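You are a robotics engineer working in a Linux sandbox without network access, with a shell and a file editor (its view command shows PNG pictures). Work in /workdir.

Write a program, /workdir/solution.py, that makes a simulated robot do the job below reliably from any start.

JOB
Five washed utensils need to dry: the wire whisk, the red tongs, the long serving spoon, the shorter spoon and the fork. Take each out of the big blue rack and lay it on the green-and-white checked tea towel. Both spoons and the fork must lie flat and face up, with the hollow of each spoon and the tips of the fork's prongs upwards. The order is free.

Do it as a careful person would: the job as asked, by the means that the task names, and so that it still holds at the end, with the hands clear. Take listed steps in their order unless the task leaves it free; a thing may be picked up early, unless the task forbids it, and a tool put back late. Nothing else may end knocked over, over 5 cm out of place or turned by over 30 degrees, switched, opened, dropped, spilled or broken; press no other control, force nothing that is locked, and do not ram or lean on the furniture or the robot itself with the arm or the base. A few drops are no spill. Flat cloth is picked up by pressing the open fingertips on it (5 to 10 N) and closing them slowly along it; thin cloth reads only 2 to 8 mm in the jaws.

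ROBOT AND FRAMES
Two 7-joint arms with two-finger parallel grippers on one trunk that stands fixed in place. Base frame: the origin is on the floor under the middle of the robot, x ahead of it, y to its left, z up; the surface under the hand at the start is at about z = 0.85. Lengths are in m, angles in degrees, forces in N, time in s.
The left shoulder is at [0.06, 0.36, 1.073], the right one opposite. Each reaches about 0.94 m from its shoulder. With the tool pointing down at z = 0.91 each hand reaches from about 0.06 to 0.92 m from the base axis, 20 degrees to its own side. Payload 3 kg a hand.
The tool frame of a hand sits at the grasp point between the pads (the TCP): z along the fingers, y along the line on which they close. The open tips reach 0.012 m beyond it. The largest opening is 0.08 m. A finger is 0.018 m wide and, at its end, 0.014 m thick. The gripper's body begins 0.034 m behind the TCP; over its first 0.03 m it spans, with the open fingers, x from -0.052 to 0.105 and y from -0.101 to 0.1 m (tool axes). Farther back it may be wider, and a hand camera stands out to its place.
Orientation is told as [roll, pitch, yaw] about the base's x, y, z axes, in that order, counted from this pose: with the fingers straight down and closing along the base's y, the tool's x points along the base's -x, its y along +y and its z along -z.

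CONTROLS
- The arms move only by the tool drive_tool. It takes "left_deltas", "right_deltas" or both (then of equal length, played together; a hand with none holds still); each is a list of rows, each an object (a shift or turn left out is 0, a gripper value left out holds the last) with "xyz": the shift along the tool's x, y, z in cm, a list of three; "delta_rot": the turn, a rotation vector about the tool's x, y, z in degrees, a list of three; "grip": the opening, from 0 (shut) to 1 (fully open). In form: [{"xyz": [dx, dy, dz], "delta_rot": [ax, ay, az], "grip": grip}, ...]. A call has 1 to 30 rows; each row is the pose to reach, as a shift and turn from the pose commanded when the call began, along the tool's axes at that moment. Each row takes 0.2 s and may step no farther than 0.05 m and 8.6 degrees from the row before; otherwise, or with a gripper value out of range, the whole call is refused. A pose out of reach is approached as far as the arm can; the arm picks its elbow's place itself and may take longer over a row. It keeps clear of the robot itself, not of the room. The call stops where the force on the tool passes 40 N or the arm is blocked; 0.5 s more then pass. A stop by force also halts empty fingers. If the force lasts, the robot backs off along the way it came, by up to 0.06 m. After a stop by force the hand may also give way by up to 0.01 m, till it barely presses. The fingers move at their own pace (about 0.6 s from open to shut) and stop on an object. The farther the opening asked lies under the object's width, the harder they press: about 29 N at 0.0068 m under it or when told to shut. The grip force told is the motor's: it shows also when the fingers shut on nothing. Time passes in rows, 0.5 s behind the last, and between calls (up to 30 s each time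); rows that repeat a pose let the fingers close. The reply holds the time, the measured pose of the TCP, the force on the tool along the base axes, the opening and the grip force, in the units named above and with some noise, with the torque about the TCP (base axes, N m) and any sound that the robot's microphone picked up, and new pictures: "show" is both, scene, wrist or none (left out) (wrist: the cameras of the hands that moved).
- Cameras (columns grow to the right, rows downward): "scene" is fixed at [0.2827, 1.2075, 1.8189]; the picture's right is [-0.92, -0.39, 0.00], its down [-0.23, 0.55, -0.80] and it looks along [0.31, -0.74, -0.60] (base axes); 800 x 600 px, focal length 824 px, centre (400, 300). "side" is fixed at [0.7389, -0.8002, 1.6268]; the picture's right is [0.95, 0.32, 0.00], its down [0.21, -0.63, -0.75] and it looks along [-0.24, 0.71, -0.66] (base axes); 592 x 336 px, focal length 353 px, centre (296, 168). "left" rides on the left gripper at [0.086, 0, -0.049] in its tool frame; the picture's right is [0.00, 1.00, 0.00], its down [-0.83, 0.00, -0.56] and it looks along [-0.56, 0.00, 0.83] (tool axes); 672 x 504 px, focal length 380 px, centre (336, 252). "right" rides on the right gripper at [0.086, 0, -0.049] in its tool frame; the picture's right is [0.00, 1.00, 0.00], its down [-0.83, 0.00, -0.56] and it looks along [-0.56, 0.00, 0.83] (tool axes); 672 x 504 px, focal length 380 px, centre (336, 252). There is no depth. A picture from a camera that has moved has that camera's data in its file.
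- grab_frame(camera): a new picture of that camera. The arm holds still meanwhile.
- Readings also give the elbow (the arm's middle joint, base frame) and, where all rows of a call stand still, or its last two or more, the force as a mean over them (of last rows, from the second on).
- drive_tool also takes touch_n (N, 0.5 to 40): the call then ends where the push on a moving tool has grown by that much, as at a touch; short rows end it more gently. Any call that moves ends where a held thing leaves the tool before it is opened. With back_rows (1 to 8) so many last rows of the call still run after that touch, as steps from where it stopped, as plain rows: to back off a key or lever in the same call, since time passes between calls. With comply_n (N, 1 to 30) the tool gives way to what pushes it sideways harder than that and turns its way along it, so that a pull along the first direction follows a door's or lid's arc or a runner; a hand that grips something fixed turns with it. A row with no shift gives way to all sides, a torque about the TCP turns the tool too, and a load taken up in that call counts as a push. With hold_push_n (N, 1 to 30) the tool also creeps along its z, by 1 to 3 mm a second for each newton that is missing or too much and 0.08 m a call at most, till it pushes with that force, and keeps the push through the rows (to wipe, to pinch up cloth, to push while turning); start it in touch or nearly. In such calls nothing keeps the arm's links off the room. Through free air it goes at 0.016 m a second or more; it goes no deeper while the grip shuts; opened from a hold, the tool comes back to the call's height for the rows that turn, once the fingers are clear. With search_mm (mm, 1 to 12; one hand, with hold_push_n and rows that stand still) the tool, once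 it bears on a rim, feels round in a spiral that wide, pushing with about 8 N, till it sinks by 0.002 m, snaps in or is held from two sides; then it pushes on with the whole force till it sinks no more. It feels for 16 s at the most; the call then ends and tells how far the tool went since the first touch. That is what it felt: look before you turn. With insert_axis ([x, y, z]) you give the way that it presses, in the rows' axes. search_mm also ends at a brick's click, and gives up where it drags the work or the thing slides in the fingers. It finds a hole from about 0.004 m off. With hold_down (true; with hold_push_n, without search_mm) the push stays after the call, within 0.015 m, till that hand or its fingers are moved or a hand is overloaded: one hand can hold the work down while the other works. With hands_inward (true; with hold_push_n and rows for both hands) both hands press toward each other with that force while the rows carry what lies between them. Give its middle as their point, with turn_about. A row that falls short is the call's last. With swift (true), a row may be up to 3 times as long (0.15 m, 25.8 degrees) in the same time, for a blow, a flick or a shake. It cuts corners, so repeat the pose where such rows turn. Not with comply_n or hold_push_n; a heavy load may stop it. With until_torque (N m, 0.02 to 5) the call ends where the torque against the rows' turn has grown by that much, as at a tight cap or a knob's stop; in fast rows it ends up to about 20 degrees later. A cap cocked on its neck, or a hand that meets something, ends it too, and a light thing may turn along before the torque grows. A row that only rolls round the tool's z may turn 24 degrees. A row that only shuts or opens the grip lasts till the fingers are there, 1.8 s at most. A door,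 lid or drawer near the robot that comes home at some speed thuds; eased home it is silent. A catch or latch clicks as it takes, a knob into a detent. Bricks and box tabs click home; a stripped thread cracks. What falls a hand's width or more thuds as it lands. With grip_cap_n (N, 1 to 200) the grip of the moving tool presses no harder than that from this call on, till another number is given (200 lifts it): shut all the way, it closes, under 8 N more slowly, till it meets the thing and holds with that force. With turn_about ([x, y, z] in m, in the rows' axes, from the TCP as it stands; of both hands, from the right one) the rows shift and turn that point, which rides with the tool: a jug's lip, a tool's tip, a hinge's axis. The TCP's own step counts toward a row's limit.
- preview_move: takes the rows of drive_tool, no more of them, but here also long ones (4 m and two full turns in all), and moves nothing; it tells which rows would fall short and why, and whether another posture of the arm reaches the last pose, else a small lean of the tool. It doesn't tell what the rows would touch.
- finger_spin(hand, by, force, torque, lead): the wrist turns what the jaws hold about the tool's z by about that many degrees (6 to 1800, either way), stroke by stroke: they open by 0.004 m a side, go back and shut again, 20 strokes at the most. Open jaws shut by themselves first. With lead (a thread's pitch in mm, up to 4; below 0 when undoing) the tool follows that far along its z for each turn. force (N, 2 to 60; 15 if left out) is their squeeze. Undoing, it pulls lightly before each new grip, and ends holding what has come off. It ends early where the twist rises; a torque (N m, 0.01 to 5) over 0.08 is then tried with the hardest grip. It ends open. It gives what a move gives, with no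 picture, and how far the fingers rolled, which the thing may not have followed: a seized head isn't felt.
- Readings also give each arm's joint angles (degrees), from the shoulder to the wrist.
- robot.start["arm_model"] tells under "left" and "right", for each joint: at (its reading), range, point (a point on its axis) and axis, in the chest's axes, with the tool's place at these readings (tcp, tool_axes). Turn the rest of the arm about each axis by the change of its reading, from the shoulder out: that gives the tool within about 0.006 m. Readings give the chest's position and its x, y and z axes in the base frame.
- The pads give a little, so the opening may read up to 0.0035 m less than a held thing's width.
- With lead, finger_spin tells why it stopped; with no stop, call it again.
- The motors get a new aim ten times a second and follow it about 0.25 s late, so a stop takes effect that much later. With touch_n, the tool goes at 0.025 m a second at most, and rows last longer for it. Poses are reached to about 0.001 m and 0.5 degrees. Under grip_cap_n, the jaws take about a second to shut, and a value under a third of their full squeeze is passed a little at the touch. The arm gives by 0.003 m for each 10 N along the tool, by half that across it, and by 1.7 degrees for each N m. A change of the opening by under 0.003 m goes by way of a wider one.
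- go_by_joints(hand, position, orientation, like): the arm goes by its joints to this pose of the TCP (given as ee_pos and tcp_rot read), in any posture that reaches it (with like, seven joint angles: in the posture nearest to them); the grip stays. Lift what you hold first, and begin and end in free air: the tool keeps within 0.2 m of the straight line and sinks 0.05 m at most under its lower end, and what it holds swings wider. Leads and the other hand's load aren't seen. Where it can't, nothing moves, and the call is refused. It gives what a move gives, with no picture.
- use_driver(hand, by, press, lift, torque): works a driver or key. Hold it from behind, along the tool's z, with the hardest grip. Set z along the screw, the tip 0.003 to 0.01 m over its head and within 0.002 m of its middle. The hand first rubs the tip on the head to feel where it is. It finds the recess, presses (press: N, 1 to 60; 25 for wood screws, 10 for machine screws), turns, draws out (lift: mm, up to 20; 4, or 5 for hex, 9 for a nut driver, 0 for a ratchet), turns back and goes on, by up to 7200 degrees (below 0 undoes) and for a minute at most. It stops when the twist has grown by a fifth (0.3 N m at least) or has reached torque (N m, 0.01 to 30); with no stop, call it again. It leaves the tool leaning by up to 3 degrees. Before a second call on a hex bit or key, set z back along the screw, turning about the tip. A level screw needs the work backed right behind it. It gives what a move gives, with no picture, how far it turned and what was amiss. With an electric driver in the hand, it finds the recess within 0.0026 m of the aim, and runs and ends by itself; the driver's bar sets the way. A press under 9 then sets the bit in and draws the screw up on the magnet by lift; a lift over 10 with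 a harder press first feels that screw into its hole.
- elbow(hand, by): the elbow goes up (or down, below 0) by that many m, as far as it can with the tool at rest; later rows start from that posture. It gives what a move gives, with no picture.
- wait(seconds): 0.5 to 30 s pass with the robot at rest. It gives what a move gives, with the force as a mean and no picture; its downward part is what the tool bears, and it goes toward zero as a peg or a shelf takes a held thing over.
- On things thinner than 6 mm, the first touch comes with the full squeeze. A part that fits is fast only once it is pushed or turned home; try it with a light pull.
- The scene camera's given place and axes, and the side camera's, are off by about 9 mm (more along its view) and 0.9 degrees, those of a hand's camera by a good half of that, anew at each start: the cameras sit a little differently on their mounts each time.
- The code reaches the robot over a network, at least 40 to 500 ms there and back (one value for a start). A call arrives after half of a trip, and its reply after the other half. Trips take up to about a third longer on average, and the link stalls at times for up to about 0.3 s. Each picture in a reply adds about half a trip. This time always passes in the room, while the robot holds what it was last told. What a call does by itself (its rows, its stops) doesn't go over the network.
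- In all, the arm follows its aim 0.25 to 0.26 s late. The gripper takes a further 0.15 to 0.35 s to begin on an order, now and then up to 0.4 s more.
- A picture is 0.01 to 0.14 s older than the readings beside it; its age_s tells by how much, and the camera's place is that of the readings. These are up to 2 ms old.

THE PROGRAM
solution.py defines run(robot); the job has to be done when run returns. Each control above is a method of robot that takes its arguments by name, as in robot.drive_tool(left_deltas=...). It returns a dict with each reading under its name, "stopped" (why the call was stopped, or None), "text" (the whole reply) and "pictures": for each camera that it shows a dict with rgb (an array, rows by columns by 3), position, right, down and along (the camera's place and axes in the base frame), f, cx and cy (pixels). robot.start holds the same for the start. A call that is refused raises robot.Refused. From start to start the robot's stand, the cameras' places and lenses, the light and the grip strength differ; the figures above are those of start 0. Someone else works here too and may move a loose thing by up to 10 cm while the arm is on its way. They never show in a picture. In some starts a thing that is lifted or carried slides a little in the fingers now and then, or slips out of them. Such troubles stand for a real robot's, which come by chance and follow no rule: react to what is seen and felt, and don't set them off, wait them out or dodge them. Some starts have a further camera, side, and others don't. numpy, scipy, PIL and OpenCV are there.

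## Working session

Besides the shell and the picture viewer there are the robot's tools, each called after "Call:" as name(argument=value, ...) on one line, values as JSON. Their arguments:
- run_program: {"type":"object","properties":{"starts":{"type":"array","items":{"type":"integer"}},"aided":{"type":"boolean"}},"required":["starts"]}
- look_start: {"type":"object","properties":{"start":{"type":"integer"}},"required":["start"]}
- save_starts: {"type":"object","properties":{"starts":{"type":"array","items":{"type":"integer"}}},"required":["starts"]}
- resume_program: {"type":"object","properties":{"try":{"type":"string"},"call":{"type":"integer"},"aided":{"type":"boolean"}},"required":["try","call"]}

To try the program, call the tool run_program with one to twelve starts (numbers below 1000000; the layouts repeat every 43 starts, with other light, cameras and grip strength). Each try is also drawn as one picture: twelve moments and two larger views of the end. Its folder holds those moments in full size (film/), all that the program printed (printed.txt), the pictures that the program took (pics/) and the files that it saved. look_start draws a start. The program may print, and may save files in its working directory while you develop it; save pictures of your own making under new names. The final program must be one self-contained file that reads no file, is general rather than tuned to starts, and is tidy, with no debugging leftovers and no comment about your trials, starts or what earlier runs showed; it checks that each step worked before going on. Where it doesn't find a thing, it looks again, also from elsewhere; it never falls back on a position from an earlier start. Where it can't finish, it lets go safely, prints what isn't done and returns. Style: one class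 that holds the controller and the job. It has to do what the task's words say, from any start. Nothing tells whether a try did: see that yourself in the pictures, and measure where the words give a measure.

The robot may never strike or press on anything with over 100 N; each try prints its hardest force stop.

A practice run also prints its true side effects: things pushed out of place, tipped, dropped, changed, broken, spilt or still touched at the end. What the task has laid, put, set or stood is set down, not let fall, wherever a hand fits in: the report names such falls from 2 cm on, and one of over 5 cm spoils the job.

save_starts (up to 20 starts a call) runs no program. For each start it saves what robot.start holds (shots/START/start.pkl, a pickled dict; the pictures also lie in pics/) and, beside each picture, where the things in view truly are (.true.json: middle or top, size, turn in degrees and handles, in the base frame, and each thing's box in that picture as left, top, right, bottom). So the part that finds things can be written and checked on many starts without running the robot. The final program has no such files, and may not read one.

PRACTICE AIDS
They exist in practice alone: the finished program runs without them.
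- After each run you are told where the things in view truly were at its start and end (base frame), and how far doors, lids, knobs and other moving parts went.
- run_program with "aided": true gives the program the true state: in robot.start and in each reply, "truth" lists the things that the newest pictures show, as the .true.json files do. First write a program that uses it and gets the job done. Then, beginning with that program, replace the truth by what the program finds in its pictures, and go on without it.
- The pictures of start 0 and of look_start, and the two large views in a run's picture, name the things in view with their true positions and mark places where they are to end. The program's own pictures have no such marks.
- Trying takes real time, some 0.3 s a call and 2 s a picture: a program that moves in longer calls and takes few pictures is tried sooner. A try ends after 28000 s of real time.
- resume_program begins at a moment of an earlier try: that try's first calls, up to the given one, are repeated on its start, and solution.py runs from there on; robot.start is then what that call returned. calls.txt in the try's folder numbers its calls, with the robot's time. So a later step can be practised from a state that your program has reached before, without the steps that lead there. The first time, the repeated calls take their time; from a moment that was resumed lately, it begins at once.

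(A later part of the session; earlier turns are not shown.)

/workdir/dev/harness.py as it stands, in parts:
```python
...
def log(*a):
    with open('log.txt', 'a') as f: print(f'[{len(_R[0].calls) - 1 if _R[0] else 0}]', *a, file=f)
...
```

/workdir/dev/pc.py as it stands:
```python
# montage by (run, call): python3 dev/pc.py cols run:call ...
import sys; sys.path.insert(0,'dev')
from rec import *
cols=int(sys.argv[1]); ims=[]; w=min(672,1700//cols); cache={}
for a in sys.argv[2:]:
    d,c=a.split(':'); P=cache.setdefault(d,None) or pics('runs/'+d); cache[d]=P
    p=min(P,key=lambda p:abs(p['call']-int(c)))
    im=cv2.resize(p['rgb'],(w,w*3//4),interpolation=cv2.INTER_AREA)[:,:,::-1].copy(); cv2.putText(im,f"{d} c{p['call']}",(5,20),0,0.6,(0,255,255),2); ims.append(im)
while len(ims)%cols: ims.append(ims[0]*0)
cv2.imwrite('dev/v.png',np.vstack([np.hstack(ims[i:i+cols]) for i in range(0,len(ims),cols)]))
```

Call:
run_program(starts=[18,35,39,3,22,11,40,41], aided=true)

```text
start 18: the program ran to its end; ended at 884 s after 379 calls; force stops 0; side effects: none; picture: runs/026_start18/film.png
truly, at the start (base frame, m): whisk middle [0.68, -0.28, 0.89], turned -90.0 degrees; checked tea towel middle [0.524, 0.2, 0.858]; tongs middle [0.625, -0.275, 0.878], turned -90.0 degrees; serving spoon middle [0.54, -0.28, 0.874], turned -90.0 degrees; spoon middle [0.47, -0.28, 0.872], turned -90.0 degrees; fork middle [0.4, -0.28, 0.874], turned -90.0 degrees; blue cup rack middle [0.54, -0.3, 0.901], turned -90.0 degrees; saucer middle [0.875, -0.426, 0.879], turned -89.0 degrees; saucer middle [0.875, -0.425, 0.872], turned -78.0 degrees; saucer middle [0.875, -0.425, 0.866], turned -93.0 degrees; saucer middle [0.875, -0.425, 0.86], turned -75.0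 degrees; right bench drawer middle [0.468, -0.283, 0.713], slid to 0.0 (shut 0.0, open 0.4); spray bottle trigger middle [1.02, -0.333, 1.075], turned to -0.0 degrees (shut 0.0, open 20.0)
truly, at the end (base frame, m): whisk middle [0.522, 0.069, 0.878], turned 6.0 degrees; checked tea towel middle [0.525, 0.197, 0.855]; tongs middle [0.514, 0.22, 0.867], turned 9.0 degrees; serving spoon middle [0.505, 0.355, 0.862], turned -175.0 degrees; spoon middle [0.498, 0.1, 0.86], turned -170.0 degrees; fork middle [0.526, 0.316, 0.863], turned 5.0 degrees; blue cup rack middle [0.54, -0.3, 0.901], turned -90.0 degrees
truly, parts that move: right bench drawer slides from 0 (shut) to 400 (open) mm: 0 at the start, 0 to 0 on the way, 0 at the end; spray bottle trigger turns from 0 (shut) to 20 (open) degrees: -0 at the start, -0 to -0 on the way, -0 at the end; middle bench drawer slides from 0 (shut) to 400 (open) mm: 0 at the start, 0 to 0 on the way, 0 at the end; left bench drawer slides from 0 (shut) to 400 (open) mm: 0 at the start, 0 to 0 on the way, 0 at the end
All five utensils lie on the towel.

start 35: the program did not end by itself; ended at 1502 s after 600 calls; force stops 0; side effects: fork was dropped, not set down; serving spoon was dropped, not set down; picture: runs/026_start35/film.png
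truly, at the start (base frame, m): whisk middle [0.63, -0.43, 0.89], turned -90.0 degrees; checked tea towel middle [0.474, 0.05, 0.858]; tongs middle [0.575, -0.425, 0.878], turned -90.0 degrees; serving spoon middle [0.49, -0.43, 0.874], turned -90.0 degrees; spoon middle [0.42, -0.43, 0.872], turned -90.0 degrees; fork middle [0.35, -0.43, 0.874], turned -90.0 degrees; blue cup rack middle [0.49, -0.45, 0.901], turned -90.0 degrees; tumbler middle [0.79, 0.1, 0.896], turned -90.0 degrees; espresso cup middle [0.78, -0.05, 0.878], turned -110.0 degrees; mug middle [0.83, 0.252, 0.897], turned -90.0 degrees; milk pan middle [0.63, 0.49, 0.899], turned 90.0 degrees; wine glass middle [0.84, -0.16, 0.952], turned -90.0 degrees
truly, at the end (base frame, m): whisk middle [0.63, -0.43, 0.89], turned -90.0 degrees; checked tea towel middle [0.473, 0.052, 0.856]; tongs middle [0.464, 0.075, 0.867], turned 6.0 degrees; serving spoon middle [0.442, 0.207, 0.863], turned 8.0 degrees; spoon middle [0.42, -0.43, 0.872], turned -90.0 degrees; fork middle [0.702, -0.416, 0.874], turned 93.0 degrees; espresso cup middle [0.78, -0.05, 0.878], turned -110.0 degrees; wine glass middle [0.84, -0.16, 0.952], turned -90.0 degrees; tumbler middle [0.79, 0.1, 0.896], turned -90.0 degrees; middle bench drawer middle [0.418, 0.06, 0.713], slid to 0.0 (shut 0.0, open 0.4); blue cup rack middle [0.49, -0.45, 0.901], turned -90.0 degrees; tea-stained mug middle [0.562, 0.61, 0.897], turned 85.0 degrees; used side plate middle [0.86, -0.3, 0.86], turned -90.0 degrees
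truly, parts that move: middle bench drawer slides from 0 (shut) to 400 (open) mm: 0 at the start, 0 to 0 on the way, 0 at the end; right bench drawer slides from 0 (shut) to 400 (open) mm: 0 at the start, 0 to 0 on the way, 0 at the end; spray bottle trigger turns from 0 (shut) to 20 (open) degrees: -0 at the start, -0 to -0 on the way, -0 at the end; left bench drawer slides from 0 (shut) to 400 (open) mm: 0 at the start, 0 to 0 on the way, 0 at the end
Traceback (most recent call last):
  File "solution.py", line 1328, in run
    try: _run(rec)
         ~~~~^^^^^
  File "solution.py", line 1355, in _run
    job.run()
    ~~~~~~~^^
  File "solution.py", line 1252, in run
    self.work()
    ~~~~~~~~~^^
  File "solution.py", line 1302, in inner
    try: out = fn(*a, **k)
               ~~^^^^^^^^^
  File "solution.py", line 1243, in work
    while name := self.next_step(tries):
                  ~~~~~~~~~~~~~~^^^^^^^
  File "solution.py", line 1218, in next_step
    return self.advance(fallen) or self.advance([name for name in waiting if name not in fallen])
                                   ~~~~~~~~~~~~^^^^^^^^^^^^^^^^^^^^^^^^^^^^^^^^^^^^^^^^^^^^^^^^^^
  File "solution.py", line 1197, in advance
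    self.transfer(name, self.choose_spot(name)[0])
    ~~~~~~~~~~~~~^^^^^^^^^^^^^^^^^^^^^^^^^^^^^^^^^
  File "solution.py", line 1157, in transfer
    hold = self.pick(name, facing)
  File "solution.py", line 1302, in inner
    try: out = fn(*a, **k)
               ~~^^^^^^^^^
  File "solution.py", line 1070, in pick
    if not (self.travel(position, angles, MAX_OPENING) and self.move(position + [0, 0, 0.07], angles, step=0.02)
            ~~~~~~~~~~~^^^^^^^^^^^^^^^^^^^^^^^^^^^^^^^
  File "solution.py", line 668, in travel
    arrived = not self.twisted[hand] and self.move(above, angles, opening, hand=hand)
                                         ~~~~~~~~~^^^^^^^^^^^^^^^^^^^^^^^^^^^^^^^^^^^
  File "solution.py", line 621, in move
    self.state = self.robot.drive_tool(**{hand + "_deltas": rows}, **options)
                 ~~~~~~~~~~~~~~~~~~~~~^^^^^^^^^^^^^^^^^^^^^^^^^^^^^^^^^^^^^^^
  File "solution.py", line 1353, in driving
    return drive(**kw)
  File "solution.py", line 1293, in call
    if out.get('clock', 0) > LIMIT[0]: raise KeyboardInterrupt('practice run too long')
                                       ^^^^^^^^^^^^^^^^^^^^^^^^^^^^^^^^^^^^^^^^^^^^^^^^
KeyboardInterrupt: practice run too long

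start 39: the program ran to its end; ended at 1291 s after 575 calls; force stops 0; side effects: tongs was dropped, not set down; whisk was dropped, not set down; fork was dropped, not set down; picture: runs/026_start39/film.png
truly, at the start (base frame, m): whisk middle [0.58, -0.48, 0.89], turned -90.0 degrees; checked tea towel middle [0.424, 0.0, 0.858]; tongs middle [0.525, -0.475, 0.878], turned -90.0 degrees; serving spoon middle [0.44, -0.48, 0.874], turned -90.0 degrees; spoon middle [0.37, -0.48, 0.872], turned -90.0 degrees; fork middle [0.3, -0.48, 0.874], turned -90.0 degrees; blue cup rack middle [0.44, -0.5, 0.901], turned -90.0 degrees; tumbler middle [0.74, 0.05, 0.896], turned -90.0 degrees; espresso cup middle [0.73, -0.1, 0.878], turned -110.0 degrees; wine glass middle [0.79, -0.21, 0.952], turned -90.0 degrees
truly, at the end (base frame, m): whisk middle [0.425, -0.044, 0.886], turned -173.0 degrees; checked tea towel middle [0.424, 0.001, 0.855]; tongs middle [0.417, 0.025, 0.867], turned 10.0 degrees; serving spoon middle [0.357, -0.152, 0.862], turned 20.0 degrees; spoon middle [0.37, 0.133, 0.86], turned -176.0 degrees; fork middle [0.413, -0.091, 0.863], turned -176.0 degrees; blue cup rack middle [0.44, -0.5, 0.901], turned -90.0 degrees; tea-stained mug middle [0.512, 0.56, 0.897], turned 85.0 degrees
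truly, parts that move: middle bench drawer slides from 0 (shut) to 400 (open) mm: 0 at the start, 0 to 0 on the way, 0 at the end; right bench drawer slides from 0 (shut) to 400 (open) mm: 0 at the start, 0 to 0 on the way, 0 at the end; left bench drawer slides from 0 (shut) to 400 (open) mm: 0 at the start, 0 to 0 on the way, 0 at the end
Not laid on the towel: serving spoon

start 3: the program ran to its end; ended at 666 s after 288 calls; force stops 0; side effects: none; picture: runs/026_start3/film.png
truly, at the start (base frame, m): whisk middle [0.68, -0.28, 0.89], turned -90.0 degrees; checked tea towel middle [0.524, 0.2, 0.858]; tongs middle [0.625, -0.275, 0.878], turned -90.0 degrees; serving spoon middle [0.54, -0.28, 0.874], turned -90.0 degrees; spoon middle [0.47, -0.28, 0.872], turned -90.0 degrees; fork middle [0.4, -0.28, 0.874], turned -90.0 degrees; blue cup rack middle [0.54, -0.3, 0.901], turned -90.0 degrees; tumbler middle [0.84, 0.25, 0.896], turned -90.0 degrees; espresso cup middle [0.83, 0.1, 0.878], turned -110.0 degrees; mug middle [0.88, 0.402, 0.897], turned -90.0 degrees; wine glass middle [0.89, -0.01, 0.952], turned -90.0 degrees; milk pan middle [0.68, 0.64, 0.899], turned 90.0 degrees; middle bench drawer middle [0.468, 0.21, 0.713], slid to 0.0 (shut 0.0, open 0.4)
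truly, at the end (base frame, m): whisk middle [0.537, 0.074, 0.877], turned 6.0 degrees; checked tea towel middle [0.523, 0.201, 0.856]; tongs middle [0.515, 0.23, 0.867], turned 7.0 degrees; serving spoon middle [0.532, 0.116, 0.863], turned -173.0 degrees; spoon middle [0.475, 0.351, 0.861], turned 6.0 degrees; fork middle [0.471, 0.313, 0.862], turned -173.0 degrees; blue cup rack middle [0.54, -0.3, 0.901], turned -90.0 degrees
truly, parts that move: middle bench drawer slides from 0 (shut) to 400 (open) mm: 0 at the start, 0 to 0 on the way, 0 at the end; right bench drawer slides from 0 (shut) to 400 (open) mm: 0 at the start, 0 to 0 on the way, 0 at the end
All five utensils lie on the towel.

start 22: the program did not end by itself; ended at 1501 s after 619 calls; force stops 0; side effects: dessert spoon was dropped, not set down; tongs was dropped, not set down; serving spoon was dropped, not set down; picture: runs/026_start22/film.png
truly, at the start (base frame, m): whisk middle [0.63, -0.48, 0.89], turned -90.0 degrees; checked tea towel middle [0.474, 0.0, 0.858]; tongs middle [0.575, -0.475, 0.878], turned -90.0 degrees; serving spoon middle [0.49, -0.48, 0.874], turned -90.0 degrees; spoon middle [0.42, -0.48, 0.872], turned -90.0 degrees; fork middle [0.35, -0.48, 0.874], turned -90.0 degrees; blue cup rack middle [0.49, -0.5, 0.901], turned -90.0 degrees
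truly, at the end (base frame, m): whisk middle [0.643, -0.483, 0.884], turned -74.0 degrees; checked tea towel middle [0.473, -0.003, 0.855]; tongs middle [0.465, 0.006, 0.867], turned 9.0 degrees; serving spoon middle [0.478, -0.092, 0.862], turned 6.0 degrees; spoon middle [0.427, 0.111, 0.86], turned -174.0 degrees; fork middle [0.419, 0.147, 0.862], turned 6.0 degrees; middle bench drawer middle [0.418, 0.01, 0.713], slid to 0.0 (shut 0.0, open 0.4); tea-stained mug middle [0.562, 0.56, 0.897], turned 85.0 degrees; espresso cup middle [0.78, -0.1, 0.878], turned -110.0 degrees
truly, parts that move: middle bench drawer slides from 0 (shut) to 400 (open) mm: 0 at the start, 0 to 0 on the way, 0 at the end; right bench drawer slides from 0 (shut) to 400 (open) mm: 0 at the start, 0 to 0 on the way, 0 at the end; left bench drawer slides from 0 (shut) to 400 (open) mm: 0 at the start, 0 to 0 on the way, 0 at the end; spray bottle trigger turns from 0 (shut) to 20 (open) degrees: -0 at the start, -0 to -0 on the way, -0 at the end
Traceback (most recent call last):
  File "solution.py", line 1328, in run
    try: _run(rec)
         ~~~~^^^^^
  File "solution.py", line 1355, in _run
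    job.run()
    ~~~~~~~^^
  File "solution.py", line 1252, in run
    self.work()
    ~~~~~~~~~^^
  File "solution.py", line 1302, in inner
    try: out = fn(*a, **k)
               ~~^^^^^^^^^
  File "solution.py", line 1243, in work
    while name := self.next_step(tries):
                  ~~~~~~~~~~~~~~^^^^^^^
  File "solution.py", line 1218, in next_step
    return self.advance(fallen) or self.advance([name for name in waiting if name not in fallen])
           ~~~~~~~~~~~~^^^^^^^^
  File "solution.py", line 1197, in advance
    self.transfer(name, self.choose_spot(name)[0])
    ~~~~~~~~~~~~~^^^^^^^^^^^^^^^^^^^^^^^^^^^^^^^^^
  File "solution.py", line 1163, in transfer
    self.glance(name)
    ~~~~~~~~~~~^^^^^^
  File "solution.py", line 1302, in inner
    try: out = fn(*a, **k)
               ~~^^^^^^^^^
  File "solution.py", line 861, in glance
    view = self.look(before[:3], np.array([0, 0, 0.33]), self.towel[1] + 180)
  File "solution.py", line 753, in look
    self.travel(*self.viewpoint(target, offset, yaw), MAX_OPENING)
    ~~~~~~~~~~~^^^^^^^^^^^^^^^^^^^^^^^^^^^^^^^^^^^^^^^^^^^^^^^^^^^
  File "solution.py", line 668, in travel
    arrived = not self.twisted[hand] and self.move(above, angles, opening, hand=hand)
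                                         ~~~~~~~~~^^^^^^^^^^^^^^^^^^^^^^^^^^^^^^^^^^^
  File "solution.py", line 621, in move
    self.state = self.robot.drive_tool(**{hand + "_deltas": rows}, **options)
                 ~~~~~~~~~~~~~~~~~~~~~^^^^^^^^^^^^^^^^^^^^^^^^^^^^^^^^^^^^^^^
  File "solution.py", line 1353, in driving
    return drive(**kw)
  File "solution.py", line 1293, in call
    if out.get('clock', 0) > LIMIT[0]: raise KeyboardInterrupt('practice run too long')
                                       ^^^^^^^^^^^^^^^^^^^^^^^^^^^^^^^^^^^^^^^^^^^^^^^^
KeyboardInterrupt: practice run too long

start 11: the program ran to its end; ended at 1181 s after 602 calls; force stops 1, the hardest at 40 N; side effects: whisk was dropped, not set down; dessert spoon was dropped, not set down; picture: runs/026_start11/film.png
truly, at the start (base frame, m): whisk middle [0.63, -0.33, 0.89], turned -90.0 degrees; checked tea towel middle [0.474, 0.15, 0.858]; tongs middle [0.575, -0.325, 0.878], turned -90.0 degrees; serving spoon middle [0.49, -0.33, 0.874], turned -90.0 degrees; spoon middle [0.42, -0.33, 0.872], turned -90.0 degrees; fork middle [0.35, -0.33, 0.874], turned -90.0 degrees; blue cup rack middle [0.49, -0.35, 0.901], turned -90.0 degrees; wine glass middle [0.84, -0.06, 0.952], turned -90.0 degrees; used side plate middle [0.86, -0.2, 0.86], turned -90.0 degrees; tumbler middle [0.79, 0.2, 0.896], turned -90.0 degrees; saucer middle [0.825, -0.476, 0.879], turned -89.0 degrees; saucer middle [0.825, -0.475, 0.872], turned -78.0 degrees; spray bottle trigger middle [0.97, -0.383, 1.075], turned to -0.0 degrees (shut 0.0, open 20.0); saucer middle [0.825, -0.475, 0.866], turned -93.0 degrees
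truly, at the end (base frame, m): whisk middle [0.487, 0.009, 0.877], turned -174.0 degrees; checked tea towel middle [0.472, 0.157, 0.855]; tongs middle [0.462, 0.188, 0.867], turned 5.0 degrees; serving spoon middle [0.452, 0.304, 0.862], turned 7.0 degrees; spoon middle [0.436, 0.263, 0.862], turned -174.0 degrees; fork middle [0.453, 0.056, 0.863], turned -174.0 degrees; blue cup rack middle [0.49, -0.35, 0.901], turned -90.0 degrees; tea-stained mug middle [0.562, 0.71, 0.897], turned 85.0 degrees
truly, parts that move: spray bottle trigger turns from 0 (shut) to 20 (open) degrees: -0 at the start, -0 to -0 on the way, -0 at the end; middle bench drawer slides from 0 (shut) to 400 (open) mm: 0 at the start, 0 to 0 on the way, 0 at the end; right bench drawer slides from 0 (shut) to 400 (open) mm: 0 at the start, 0 to 0 on the way, 0 at the end
All five utensils lie on the towel.

start 40: the program ran to its end; ended at 665 s after 335 calls; force stops 0; side effects: whisk was dropped, not set down; fork was dropped, not set down; dessert spoon was dropped, not set down; picture: runs/026_start40/film.png
truly, at the start (base frame, m): whisk middle [0.63, -0.43, 0.89], turned -90.0 degrees; checked tea towel middle [0.474, 0.05, 0.858]; tongs middle [0.575, -0.425, 0.878], turned -90.0 degrees; serving spoon middle [0.49, -0.43, 0.874], turned -90.0 degrees; spoon middle [0.42, -0.43, 0.872], turned -90.0 degrees; fork middle [0.35, -0.43, 0.874], turned -90.0 degrees; blue cup rack middle [0.49, -0.45, 0.901], turned -90.0 degrees; wine glass middle [0.84, -0.16, 0.952], turned -90.0 degrees; tumbler middle [0.79, 0.1, 0.896], turned -90.0 degrees; espresso cup middle [0.78, -0.05, 0.878], turned -110.0 degrees
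truly, at the end (base frame, m): whisk middle [0.478, -0.084, 0.874], turned -170.0 degrees; checked tea towel middle [0.472, 0.057, 0.855]; tongs middle [0.462, 0.088, 0.867], turned 5.0 degrees; serving spoon middle [0.479, -0.041, 0.862], turned 7.0 degrees; spoon middle [0.424, 0.201, 0.86], turned 9.0 degrees; fork middle [0.435, 0.161, 0.863], turned -174.0 degrees; blue cup rack middle [0.49, -0.45, 0.901], turned -90.0 degrees; tea-stained mug middle [0.562, 0.61, 0.897], turned 85.0 degrees
truly, parts that move: middle bench drawer slides from 0 (shut) to 400 (open) mm: 0 at the start, 0 to 0 on the way, 0 at the end; spray bottle trigger turns from 0 (shut) to 20 (open) degrees: -0 at the start, -0 to -0 on the way, -0 at the end
All five utensils lie on the towel.

start 41: the program ran to its end; ended at 850 s after 391 calls; force stops 0; side effects: dessert spoon was dropped, not set down; fork was dropped, not set down; whisk was dropped, not set down; tongs was dropped, not set down; serving spoon was dropped, not set down; picture: runs/026_start41/film.png
truly, at the start (base frame, m): whisk middle [0.63, -0.43, 0.89], turned -90.0 degrees; checked tea towel middle [0.474, 0.05, 0.858]; tongs middle [0.575, -0.425, 0.878], turned -90.0 degrees; serving spoon middle [0.49, -0.43, 0.874], turned -90.0 degrees; spoon middle [0.42, -0.43, 0.872], turned -90.0 degrees; fork middle [0.35, -0.43, 0.874], turned -90.0 degrees; blue cup rack middle [0.49, -0.45, 0.901], turned -90.0 degrees; right bench drawer middle [0.418, -0.433, 0.713], slid to 0.0 (shut 0.0, open 0.4)
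truly, at the end (base frame, m): whisk middle [0.482, -0.092, 0.876], turned -171.0 degrees; checked tea towel middle [0.473, 0.051, 0.855]; tongs middle [0.465, 0.077, 0.867], turned 7.0 degrees; serving spoon middle [0.451, 0.211, 0.862], turned 8.0 degrees; spoon middle [0.427, 0.166, 0.86], turned -173.0 degrees; fork middle [0.452, -0.045, 0.863], turned -175.0 degrees; blue cup rack middle [0.49, -0.45, 0.901], turned -90.0 degrees; tea-stained mug middle [0.562, 0.61, 0.897], turned 85.0 degrees
truly, parts that move: right bench drawer slides from 0 (shut) to 400 (open) mm: 0 at the start, 0 to 0 on the way, 0 at the end; middle bench drawer slides from 0 (shut) to 400 (open) mm: 0 at the start, 0 to 0 on the way, 0 at the end; spray bottle trigger turns from 0 (shut) to 20 (open) degrees: -0 at the start, -0 to -0 on the way, -0 at the end; left bench drawer slides from 0 (shut) to 400 (open) mm: 0 at the start, 0 to 0 on the way, 0 at the end
All five utensils lie on the towel.
```

```bash
cd /workdir; cp dev/main.py dev/main_v8.py; cat > dev/seq2.sh <<'E'
#!/bin/sh
# dev/seq2.sh 026: only the unusual steps
for d in runs/$1_*; do echo == $d; grep -E "DROP|REFUSED|Error|\] (pick|set_down|turn_over|nudge|make_room|search|relax|inspect|glance)|END|passed its" $d/log.txt | grep -vE "(glance|inspect).*None done|pick .*-> \(" | sed -E 's/ +/ /g; s/\|.*//; s/[0-9.]+s$//; s/z=[0-9.]+ //; s/-> None (LOST|done|waiting)/\1/; s/serving spoon/SV/g; s/ w=0.0/ w/; s/inspect/insp/; s/set_down \((\S+) .* (right|left)\) -> (True|False).*/set \1 \2 \3/; s/ right True//; s/[]()[]//g; s/ -> / /; s/ waiting//; s/ [a-zA-Z]+:(0\.[89]|1\.)[0-9]*//g; s/STOP the force on the tool passed its lim/40N/; s/ None//' | grep -vE "search *$" | cut -c1-${3:-110} | tr '\n' ';' | sed 's/ ;/;/g'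 | cut -c1-${2:-1500}; echo; done
E
chmod +x dev/seq2.sh; dev/seq2.sh 026
```

```text
== runs/026_start11
54 set tongs;72 pick fork -1 w000;87 relax right w802;94 insp fork;122 set fork;151 set SV;168 pick whisk -1 w000;184 insp whisk;196 pick spoon -1 w000;212 insp whisk;221 insp spoon;234 DROP spoon 12;243 search spoon:0.79;253 insp whisk;262 insp spoon;275 pick spoon -1 w000;281 search spoon:0.75;291 insp whisk;300 insp spoon;313 pick spoon -1 w000;319 search spoon:0.73;329 insp whisk;338 insp spoon;351 pick spoon -1 w000;357 search spoon:0.75;367 insp whisk;376 insp spoon;383 40N 0.3685, -0.3688, 0.8754 0.2, -0.4, -0.3 0.0326;403 turn_over spoon 0.008 -1 True w796;413 set spoon left True;424 nudge whisk 0.065 False w001;440 insp whisk;452 pick whisk -1 w001;467 insp whisk;482 pick whisk -1 w003;497 insp whisk;509 DROP whisk 2;527 insp whisk;554 set whisk;586 relax right w795;602 END clock 1181.4 cpu 166 {'tongs': 0, 'fork': 1, 'SV': 3, 'whisk': 0, 'spoon': 4};

== runs/026_start18
54 set tongs;69 DROP fork 11;87 insp fork;100 DROP SV 7;118 insp fork;127 insp SV;153 set SV;182 set whisk;190 nudge fork 0.025 False w000;206 insp fork;214 nudge fork 0.035 True w000;230 insp fork;258 set spoon;288 turn_over fork -0.008 1 True w801;298 set fork left True;318 relax right w801;328 relax right w801;344 relax right w801;379 END clock 884.2 cpu 127 {'tongs': 0, 'fork': 0, 'SV': 0, 'whisk': 9, 'spoon': 5};

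== runs/026_start22
37 DROP tongs 11;46 search fork:0.78 spoon:0.75;55 insp tongs;83 set tongs;112 set fork;127 DROP SV 27;138 search SV:0.46;144 search SV:0.68;153 insp SV LOST;163 insp SV LOST;169 search SV:0.42;175 search SV:0.47;184 insp SV LOST;193 insp SV LOST;205 DROP spoon 9;214 search SV:0.50;220 relax right w800;229 insp spoon;236 search SV:0.69;245 insp SV LOST;252 relax right w800;261 relax right w800;268 insp SV LOST;280 search SV:0.47;289 insp SV LOST;315 set spoon;324 search SV:0.43;330 search SV:0.66;339 insp SV LOST;352 relax right w800;356 insp SV LOST;360 relax right w800;372 search SV:0.47;381 insp SV;386 nudge SV 0.025 False w000;393 search SV:0.48;399 search SV:0.67;408 insp SV LOST;418 insp SV LOST;430 search SV:0.48;439 insp SV LOST;446 nudge whisk 0.065 False w000;453 search SV:0.54;459 search SV:0.69;468 insp SV LOST;478 insp SV;485 nudge SV 0.055 False w001;492 search SV:0.52;498 search SV:0.68;507 insp SV LOST;516 insp SV LOST;529 search SV:0.50;538 insp SV LOST;542 pick whisk 1 w803;549 search SV:0.54;555 search SV:0.69;564 insp SV LOST;574 insp SV LOST;586 search SV:0.50;595 insp SV;618 set SV;619 END clock 1501.2 cpu 314 {'tongs': 1, 'fork': 1, 'SV': 0, 'whisk': 72, 'spoon': 7};

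== runs/026_start3
54 set tongs;85 set fork;92 pick SV 1 w797;125 set whisk;140 DROP spoon 2;157 insp spoon;183 set spoon;214 set SV;273 relax right w798;283 relax right w798;288 END clock 665.6 cpu 74 {'tongs': 1, 'fork': 1, 'SV': 15, 'whisk': 1, 'spoon': 5};

== runs/026_start35
54 set tongs;69 DROP fork 13;88 insp fork;98 pick fork 1 w000;104 search fork:0.68;113 insp fork;125 DROP SV 20;136 search fork:0.70 SV:0.43;145 insp fork;152 search SV:0.70;161 insp SV LOST;171 insp SV LOST;177 search SV:0.43;183 search SV:0.54;192 insp SV;197 nudge SV 0.095 False w002;204 search fork:0.69 SV:0.54;213 insp fork;220 search SV:0.67;229 insp SV LOST;236 relax right w799;246 relax right w799;253 insp SV LOST;259 search SV:0.44;265 search SV:0.55;275 insp SV;280 nudge SV 0.095 False w000;287 search fork:0.66 SV:0.54;296 insp fork;303 search SV:0.70;312 insp SV LOST;319 relax right w801;328 insp SV LOST;334 search SV:0.47;340 search SV:0.55;349 insp SV;357 nudge SV 0.035 True w000;364 search fork:0.67 SV:0.52;373 insp fork;380 search SV:0.70;389 insp SV LOST;396 relax right w799;409 relax right w799;413 insp SV LOST;419 search SV:0.45;425 search SV:0.55;434 insp SV;442 nudge SV 0.095 False w000;449 search fork:0.72 SV:0.54;458 insp fork;465 search SV:0.59;476 insp SV;485 nudge SV 0.035 True w000;492 search fork:0.72 SV:0.53;501 insp fork;508 search SV:0.70;517 insp SV LOST;525 relax right w800;535 REFUSED go_by_joints it found no way there; nothing moved;536 relax right w800;540 insp SV LOST;546 search SV:0.51;552 search SV:0.48;561 insp SV LOST;571 insp SV;595 set SV;599 END clock 1501.7 cpu 364 {'tongs': 0, 'fork': 0, 'SV': 4, 'whisk': 0, 'spoon': 0};

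== runs/026_start39
37 DROP tongs 12;55 insp tongs;83 set tongs;99 DROP fork 7;117 insp fork;143 set fork;169 search SV:0.52;175 search SV:0.70;184 insp SV LOST;193 insp SV LOST;199 search SV:0.44;205 search SV:0.72;214 insp SV;241 set spoon;251 nudge whisk 0.065 False w000;270 DROP whisk 9;288 insp whisk;319 set whisk;356 search SV:0.44;362 search SV:0.66;371 insp SV;406 search SV:0.51;412 search SV:0.70;421 insp SV LOST;430 insp SV LOST;437 search SV:0.42;443 search SV:0.75;452 insp SV;487 search SV:0.49;493 search SV:0.70;502 insp SV LOST;509 relax right w794;517 relax right w794;524 insp SV LOST;530 search SV:0.44;536 search SV:0.74;545 insp SV;575 END clock 1290.6 cpu 250 {'tongs': 0, 'fork': 1, 'SV': 1, 'whisk': 3, 'spoon': 4};

== runs/026_start40
54 set tongs;70 DROP fork 28;90 insp fork;116 set fork;145 set SV;161 pick whisk -1 w000;176 insp whisk;189 DROP whisk 10;207 insp whisk;234 set whisk;249 DROP spoon 3;267 insp spoon;293 set spoon;335 END clock 664.9 cpu 96 {'tongs': 0, 'fork': 1, 'SV': 1, 'whisk': 73, 'spoon': 5};

== runs/026_start41
37 DROP tongs 12;46 search spoon:0.79;55 insp tongs;83 set tongs;98 DROP SV 14;116 insp SV;141 set SV;157 DROP spoon 25;176 insp spoon;188 DROP fork 20;206 insp spoon;215 insp fork;241 set fork;270 set spoon;280 nudge whisk 0.075 False w000;299 DROP whisk 5;314 relax right w800;323 insp whisk;349 set whisk;391 END clock 849.9 cpu 147 {'tongs': 1, 'fork': 1, 'SV': 5, 'whisk': 36, 'spoon': 6};
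```

```bash
cd /workdir; for r in 22:127:165 35:125:195 39:146:215; do IFS=: read s a b <<<"$r"; echo == $s; awk -F'[][]' -v a=$a -v b=$b '$2>=a && $2<=b' runs/026_start$s/log.txt | grep "TRUTH serving\|search\|choose_nudge" | sed -E 's/(whisk|fork| spoon|\{spoon):\[[^]]*\]//2g' | cut -c1-190 | tail -7; done; python3 dev/pc.py 3 026_start22:141 026_start22:144 026_start35:149 026_start35:152 026_start39:172 026_start39:175
```

```text
== 22
[131]   TRUTH serving spoon [0.473, -0.503, 1.145] 6.0 -> [0.451, 0.005, 0.886] 4.0 tilt 5
[132]   TRUTH serving spoon [0.451, 0.005, 0.886] 4.0 -> [0.449, -0.001, 0.885] 2.0 tilt 4
[138] search serving spoon:0.46 whisk:1.02 spoon:0.88 | {serving spoon:[0.4225,-0.6307,0.8759,91.,-5.2,180.] }
[144] search serving spoon:0.68 | {serving spoon:[0.6722,-0.2412,0.8803,-2.4,-8.4,193.9]}
== 35
[129]   TRUTH serving spoon [0.476, -0.452, 1.145] 6.0 -> [0.517, -0.246, 0.959] 111.0 tilt 19
[130]   TRUTH serving spoon [0.517, -0.246, 0.959] 111.0 -> [0.563, -0.13, 0.861] -163.0 tilt 14
[136] search fork:0.70 serving spoon:0.43 whisk:0.87 spoon:0.98 | {fork:[0.6885,-0.4172,0.8745,95.5,-3.5,90.] serving }
[152] search serving spoon:0.70 | {serving spoon:[0.6843,-0.1927,0.877,-1.2,-9.7,192.6]}
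[177] search serving spoon:0.43 | {serving spoon:[0.3186,-0.5128,0.8623,271.6,0.1,0.]}
[183] search serving spoon:0.54 | {serving spoon:[0.4538,-0.1703,0.8759,6.2,-0.3,165.7]}
[192] choose_nudge (serving spoon) -> ([0.462,-0.184,0.879] [-90.,-33.,0.] 0.095 False) z=1.0433 w=0.0794 1.4s
== 39
[156]   TRUTH serving spoon [0.444, -0.476, 0.874] -90.0 -> [0.441, -0.476, 0.874] -90.0 tilt 0
[162]   TRUTH serving spoon [0.422, -0.502, 1.145] 7.0 -> [0.357, -0.152, 0.862] 20.0 tilt 1
[169] search serving spoon:0.52 whisk:1.05 spoon:0.96 | {serving spoon:[0.2322,-0.4852,0.862,272.3,-0.8,0.] }
[175] search serving spoon:0.70 | {serving spoon:[0.6208,-0.2424,0.8806,-2.1,-10.2,194.8]}
[199] search serving spoon:0.44 | {serving spoon:[0.3575,-0.7059,0.8638,177.5,-0.6,0.]}
[205] search serving spoon:0.72 | {serving spoon:[0.3557,-0.1532,0.8519,19.1,-1.,-4.6]}
[214] choose_nudge (serving spoon) -> None z=1.0542 w=0.0801 1.9s
```

View /workdir/dev/v.png

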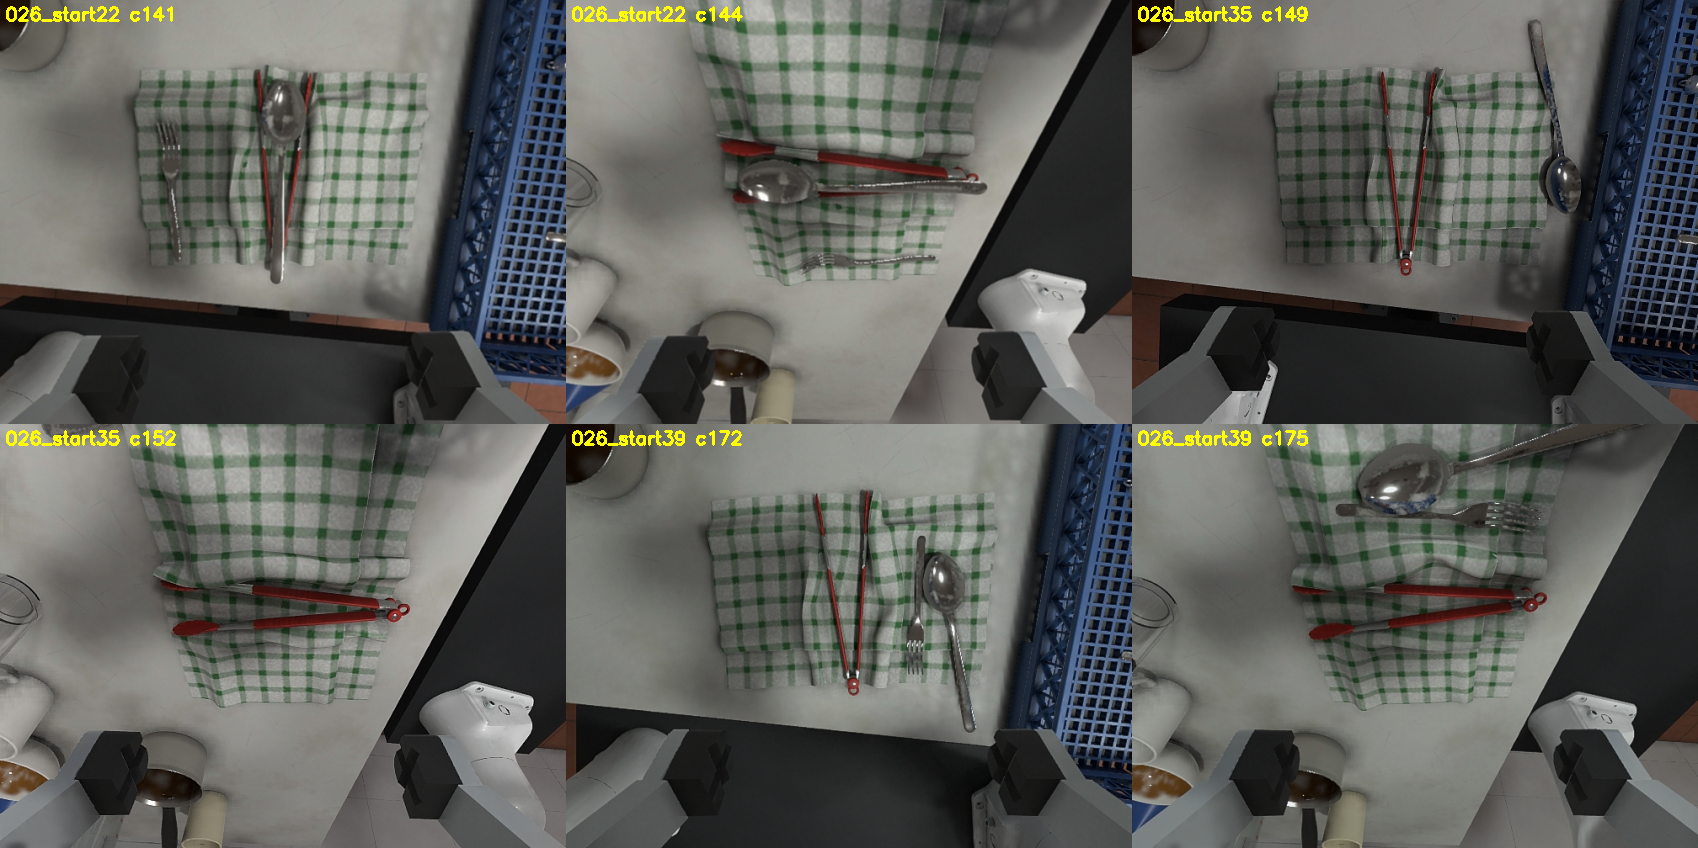

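```bash
cd /workdir; cat dev/t31.py; grep -n "def tpose" -A12 dev/*.py | head -20; OMP_NUM_THREADS=1 python3 dev/cases2.py runs/026* runs/023* runs/022_start35
```

```text
import sys,glob; sys.path.insert(0,'dev')
from cases import *
ims=[]
for a in sys.argv[1:]:
    d,k,n=a.split(':'); c=[c for c in pickle.load(open(f'/tmp/cases2/{d}.pkl','rb')) if c['call']==int(k) and c['name'].startswith(n)][0]
    name,T,rack,towel=c['name'],c['T'],c['rack'],c['towel']; vs=[unpack(v) for v in c['views']]
    region,spread=((np.array([*rack[0][:2],RACK_FLOOR_Z]),rack[1],rack[2]-RACK_WALL),(0.008,0.002,0.001,2,0.5,0)) if c['in_rack'] else ((*towel[:2],towel[2]+0.08),(0.008,0.003,0.004,2,2,5))
    G=guesses(vs[0],name,region,30); rank=[i for i,g in enumerate(G) if np.linalg.norm(g[:2]-T[name]['centre'][:2])<0.025 and abs(wrap(g[3]-T[name]['yaw']))<15]
    t=tpose(T,name); t[2]=region[0][2]
    print(a,T[name]['centre'],T[name]['tilt'],'rank',rank,[round(float(refine(vs,name,p,spread)[1]),2) for p in resting_poses(name,t,region[0][2])],'overlap',max(overlap(name,t,n,tpose(T,n)) for n in SHAPES if n!=name).round(2))
    im=vs[0]['rgb'][:,:,::-1].copy(); q=project(vs[0],np.array(T[name]['centre'])); cv2.circle(im,(int(q[0]),int(q[1])),14,(0,255,255),1); ims.append(cv2.resize(im,(560,420),interpolation=cv2.INTER_AREA))
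while len(ims)%3: ims.append(ims[0]*0)
cv2.imwrite('dev/v.png',np.vstack([np.hstack(ims[i:i+3]) for i in range(0,len(ims),3)]))
dev/rec.py:30:def tpose(T,n,z=None):
dev/rec.py-31-    import main
dev/rec.py-32-    t=T[n]; c=np.array(t['centre'][:2])
dev/rec.py-33-    if n=='tongs': c=c-0.014*main.heading(t['yaw']+90)[:2]
dev/rec.py-34-    return np.array([*c,z or (0.863 if t['centre'][2]>0.869 and n!='whisk' or t['centre'][2]>0.886 else 0.851),t['yaw'],0,0])
dev/rec.py-35-def draw(view, name, pose, im, col=(0,255,255)):
dev/rec.py-36-    from main import sections,frame,project
dev/rec.py-37-    shape=sections(name); A=frame(pose); mid=pose[:3]+shape[:,:3]@A.T
dev/rec.py-38-    n=np.cross(A[:,0],mid-view['position']); n/=np.linalg.norm(n,axis=1,keepdims=True)
dev/rec.py-39-    e=np.linalg.norm(n@A[:,1:]*shape[:,3:5],axis=1,keepdims=True); k=im.shape[1]/view['colour'].shape[1]
dev/rec.py-40-    for sg in (-1,1):
dev/rec.py-41-        for p in (project(view,mid+sg*n*e)+0.5)*k:
dev/rec.py-42-            if abs(p).max()<5000: cv2.circle(im,(int(p[0]),int(p[1])),1,col,-1)
026_start11 7; 026_start18 5; 026_start22 27; 026_start3 1; 026_start35 16; 026_start39 17; 026_start40 7; 026_start41 11; 023_start18 15; 023_start22 12; 023_start3 10; 023_start30 8; 023_start35 9; 023_start36 4; 022_start35 5; 
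```

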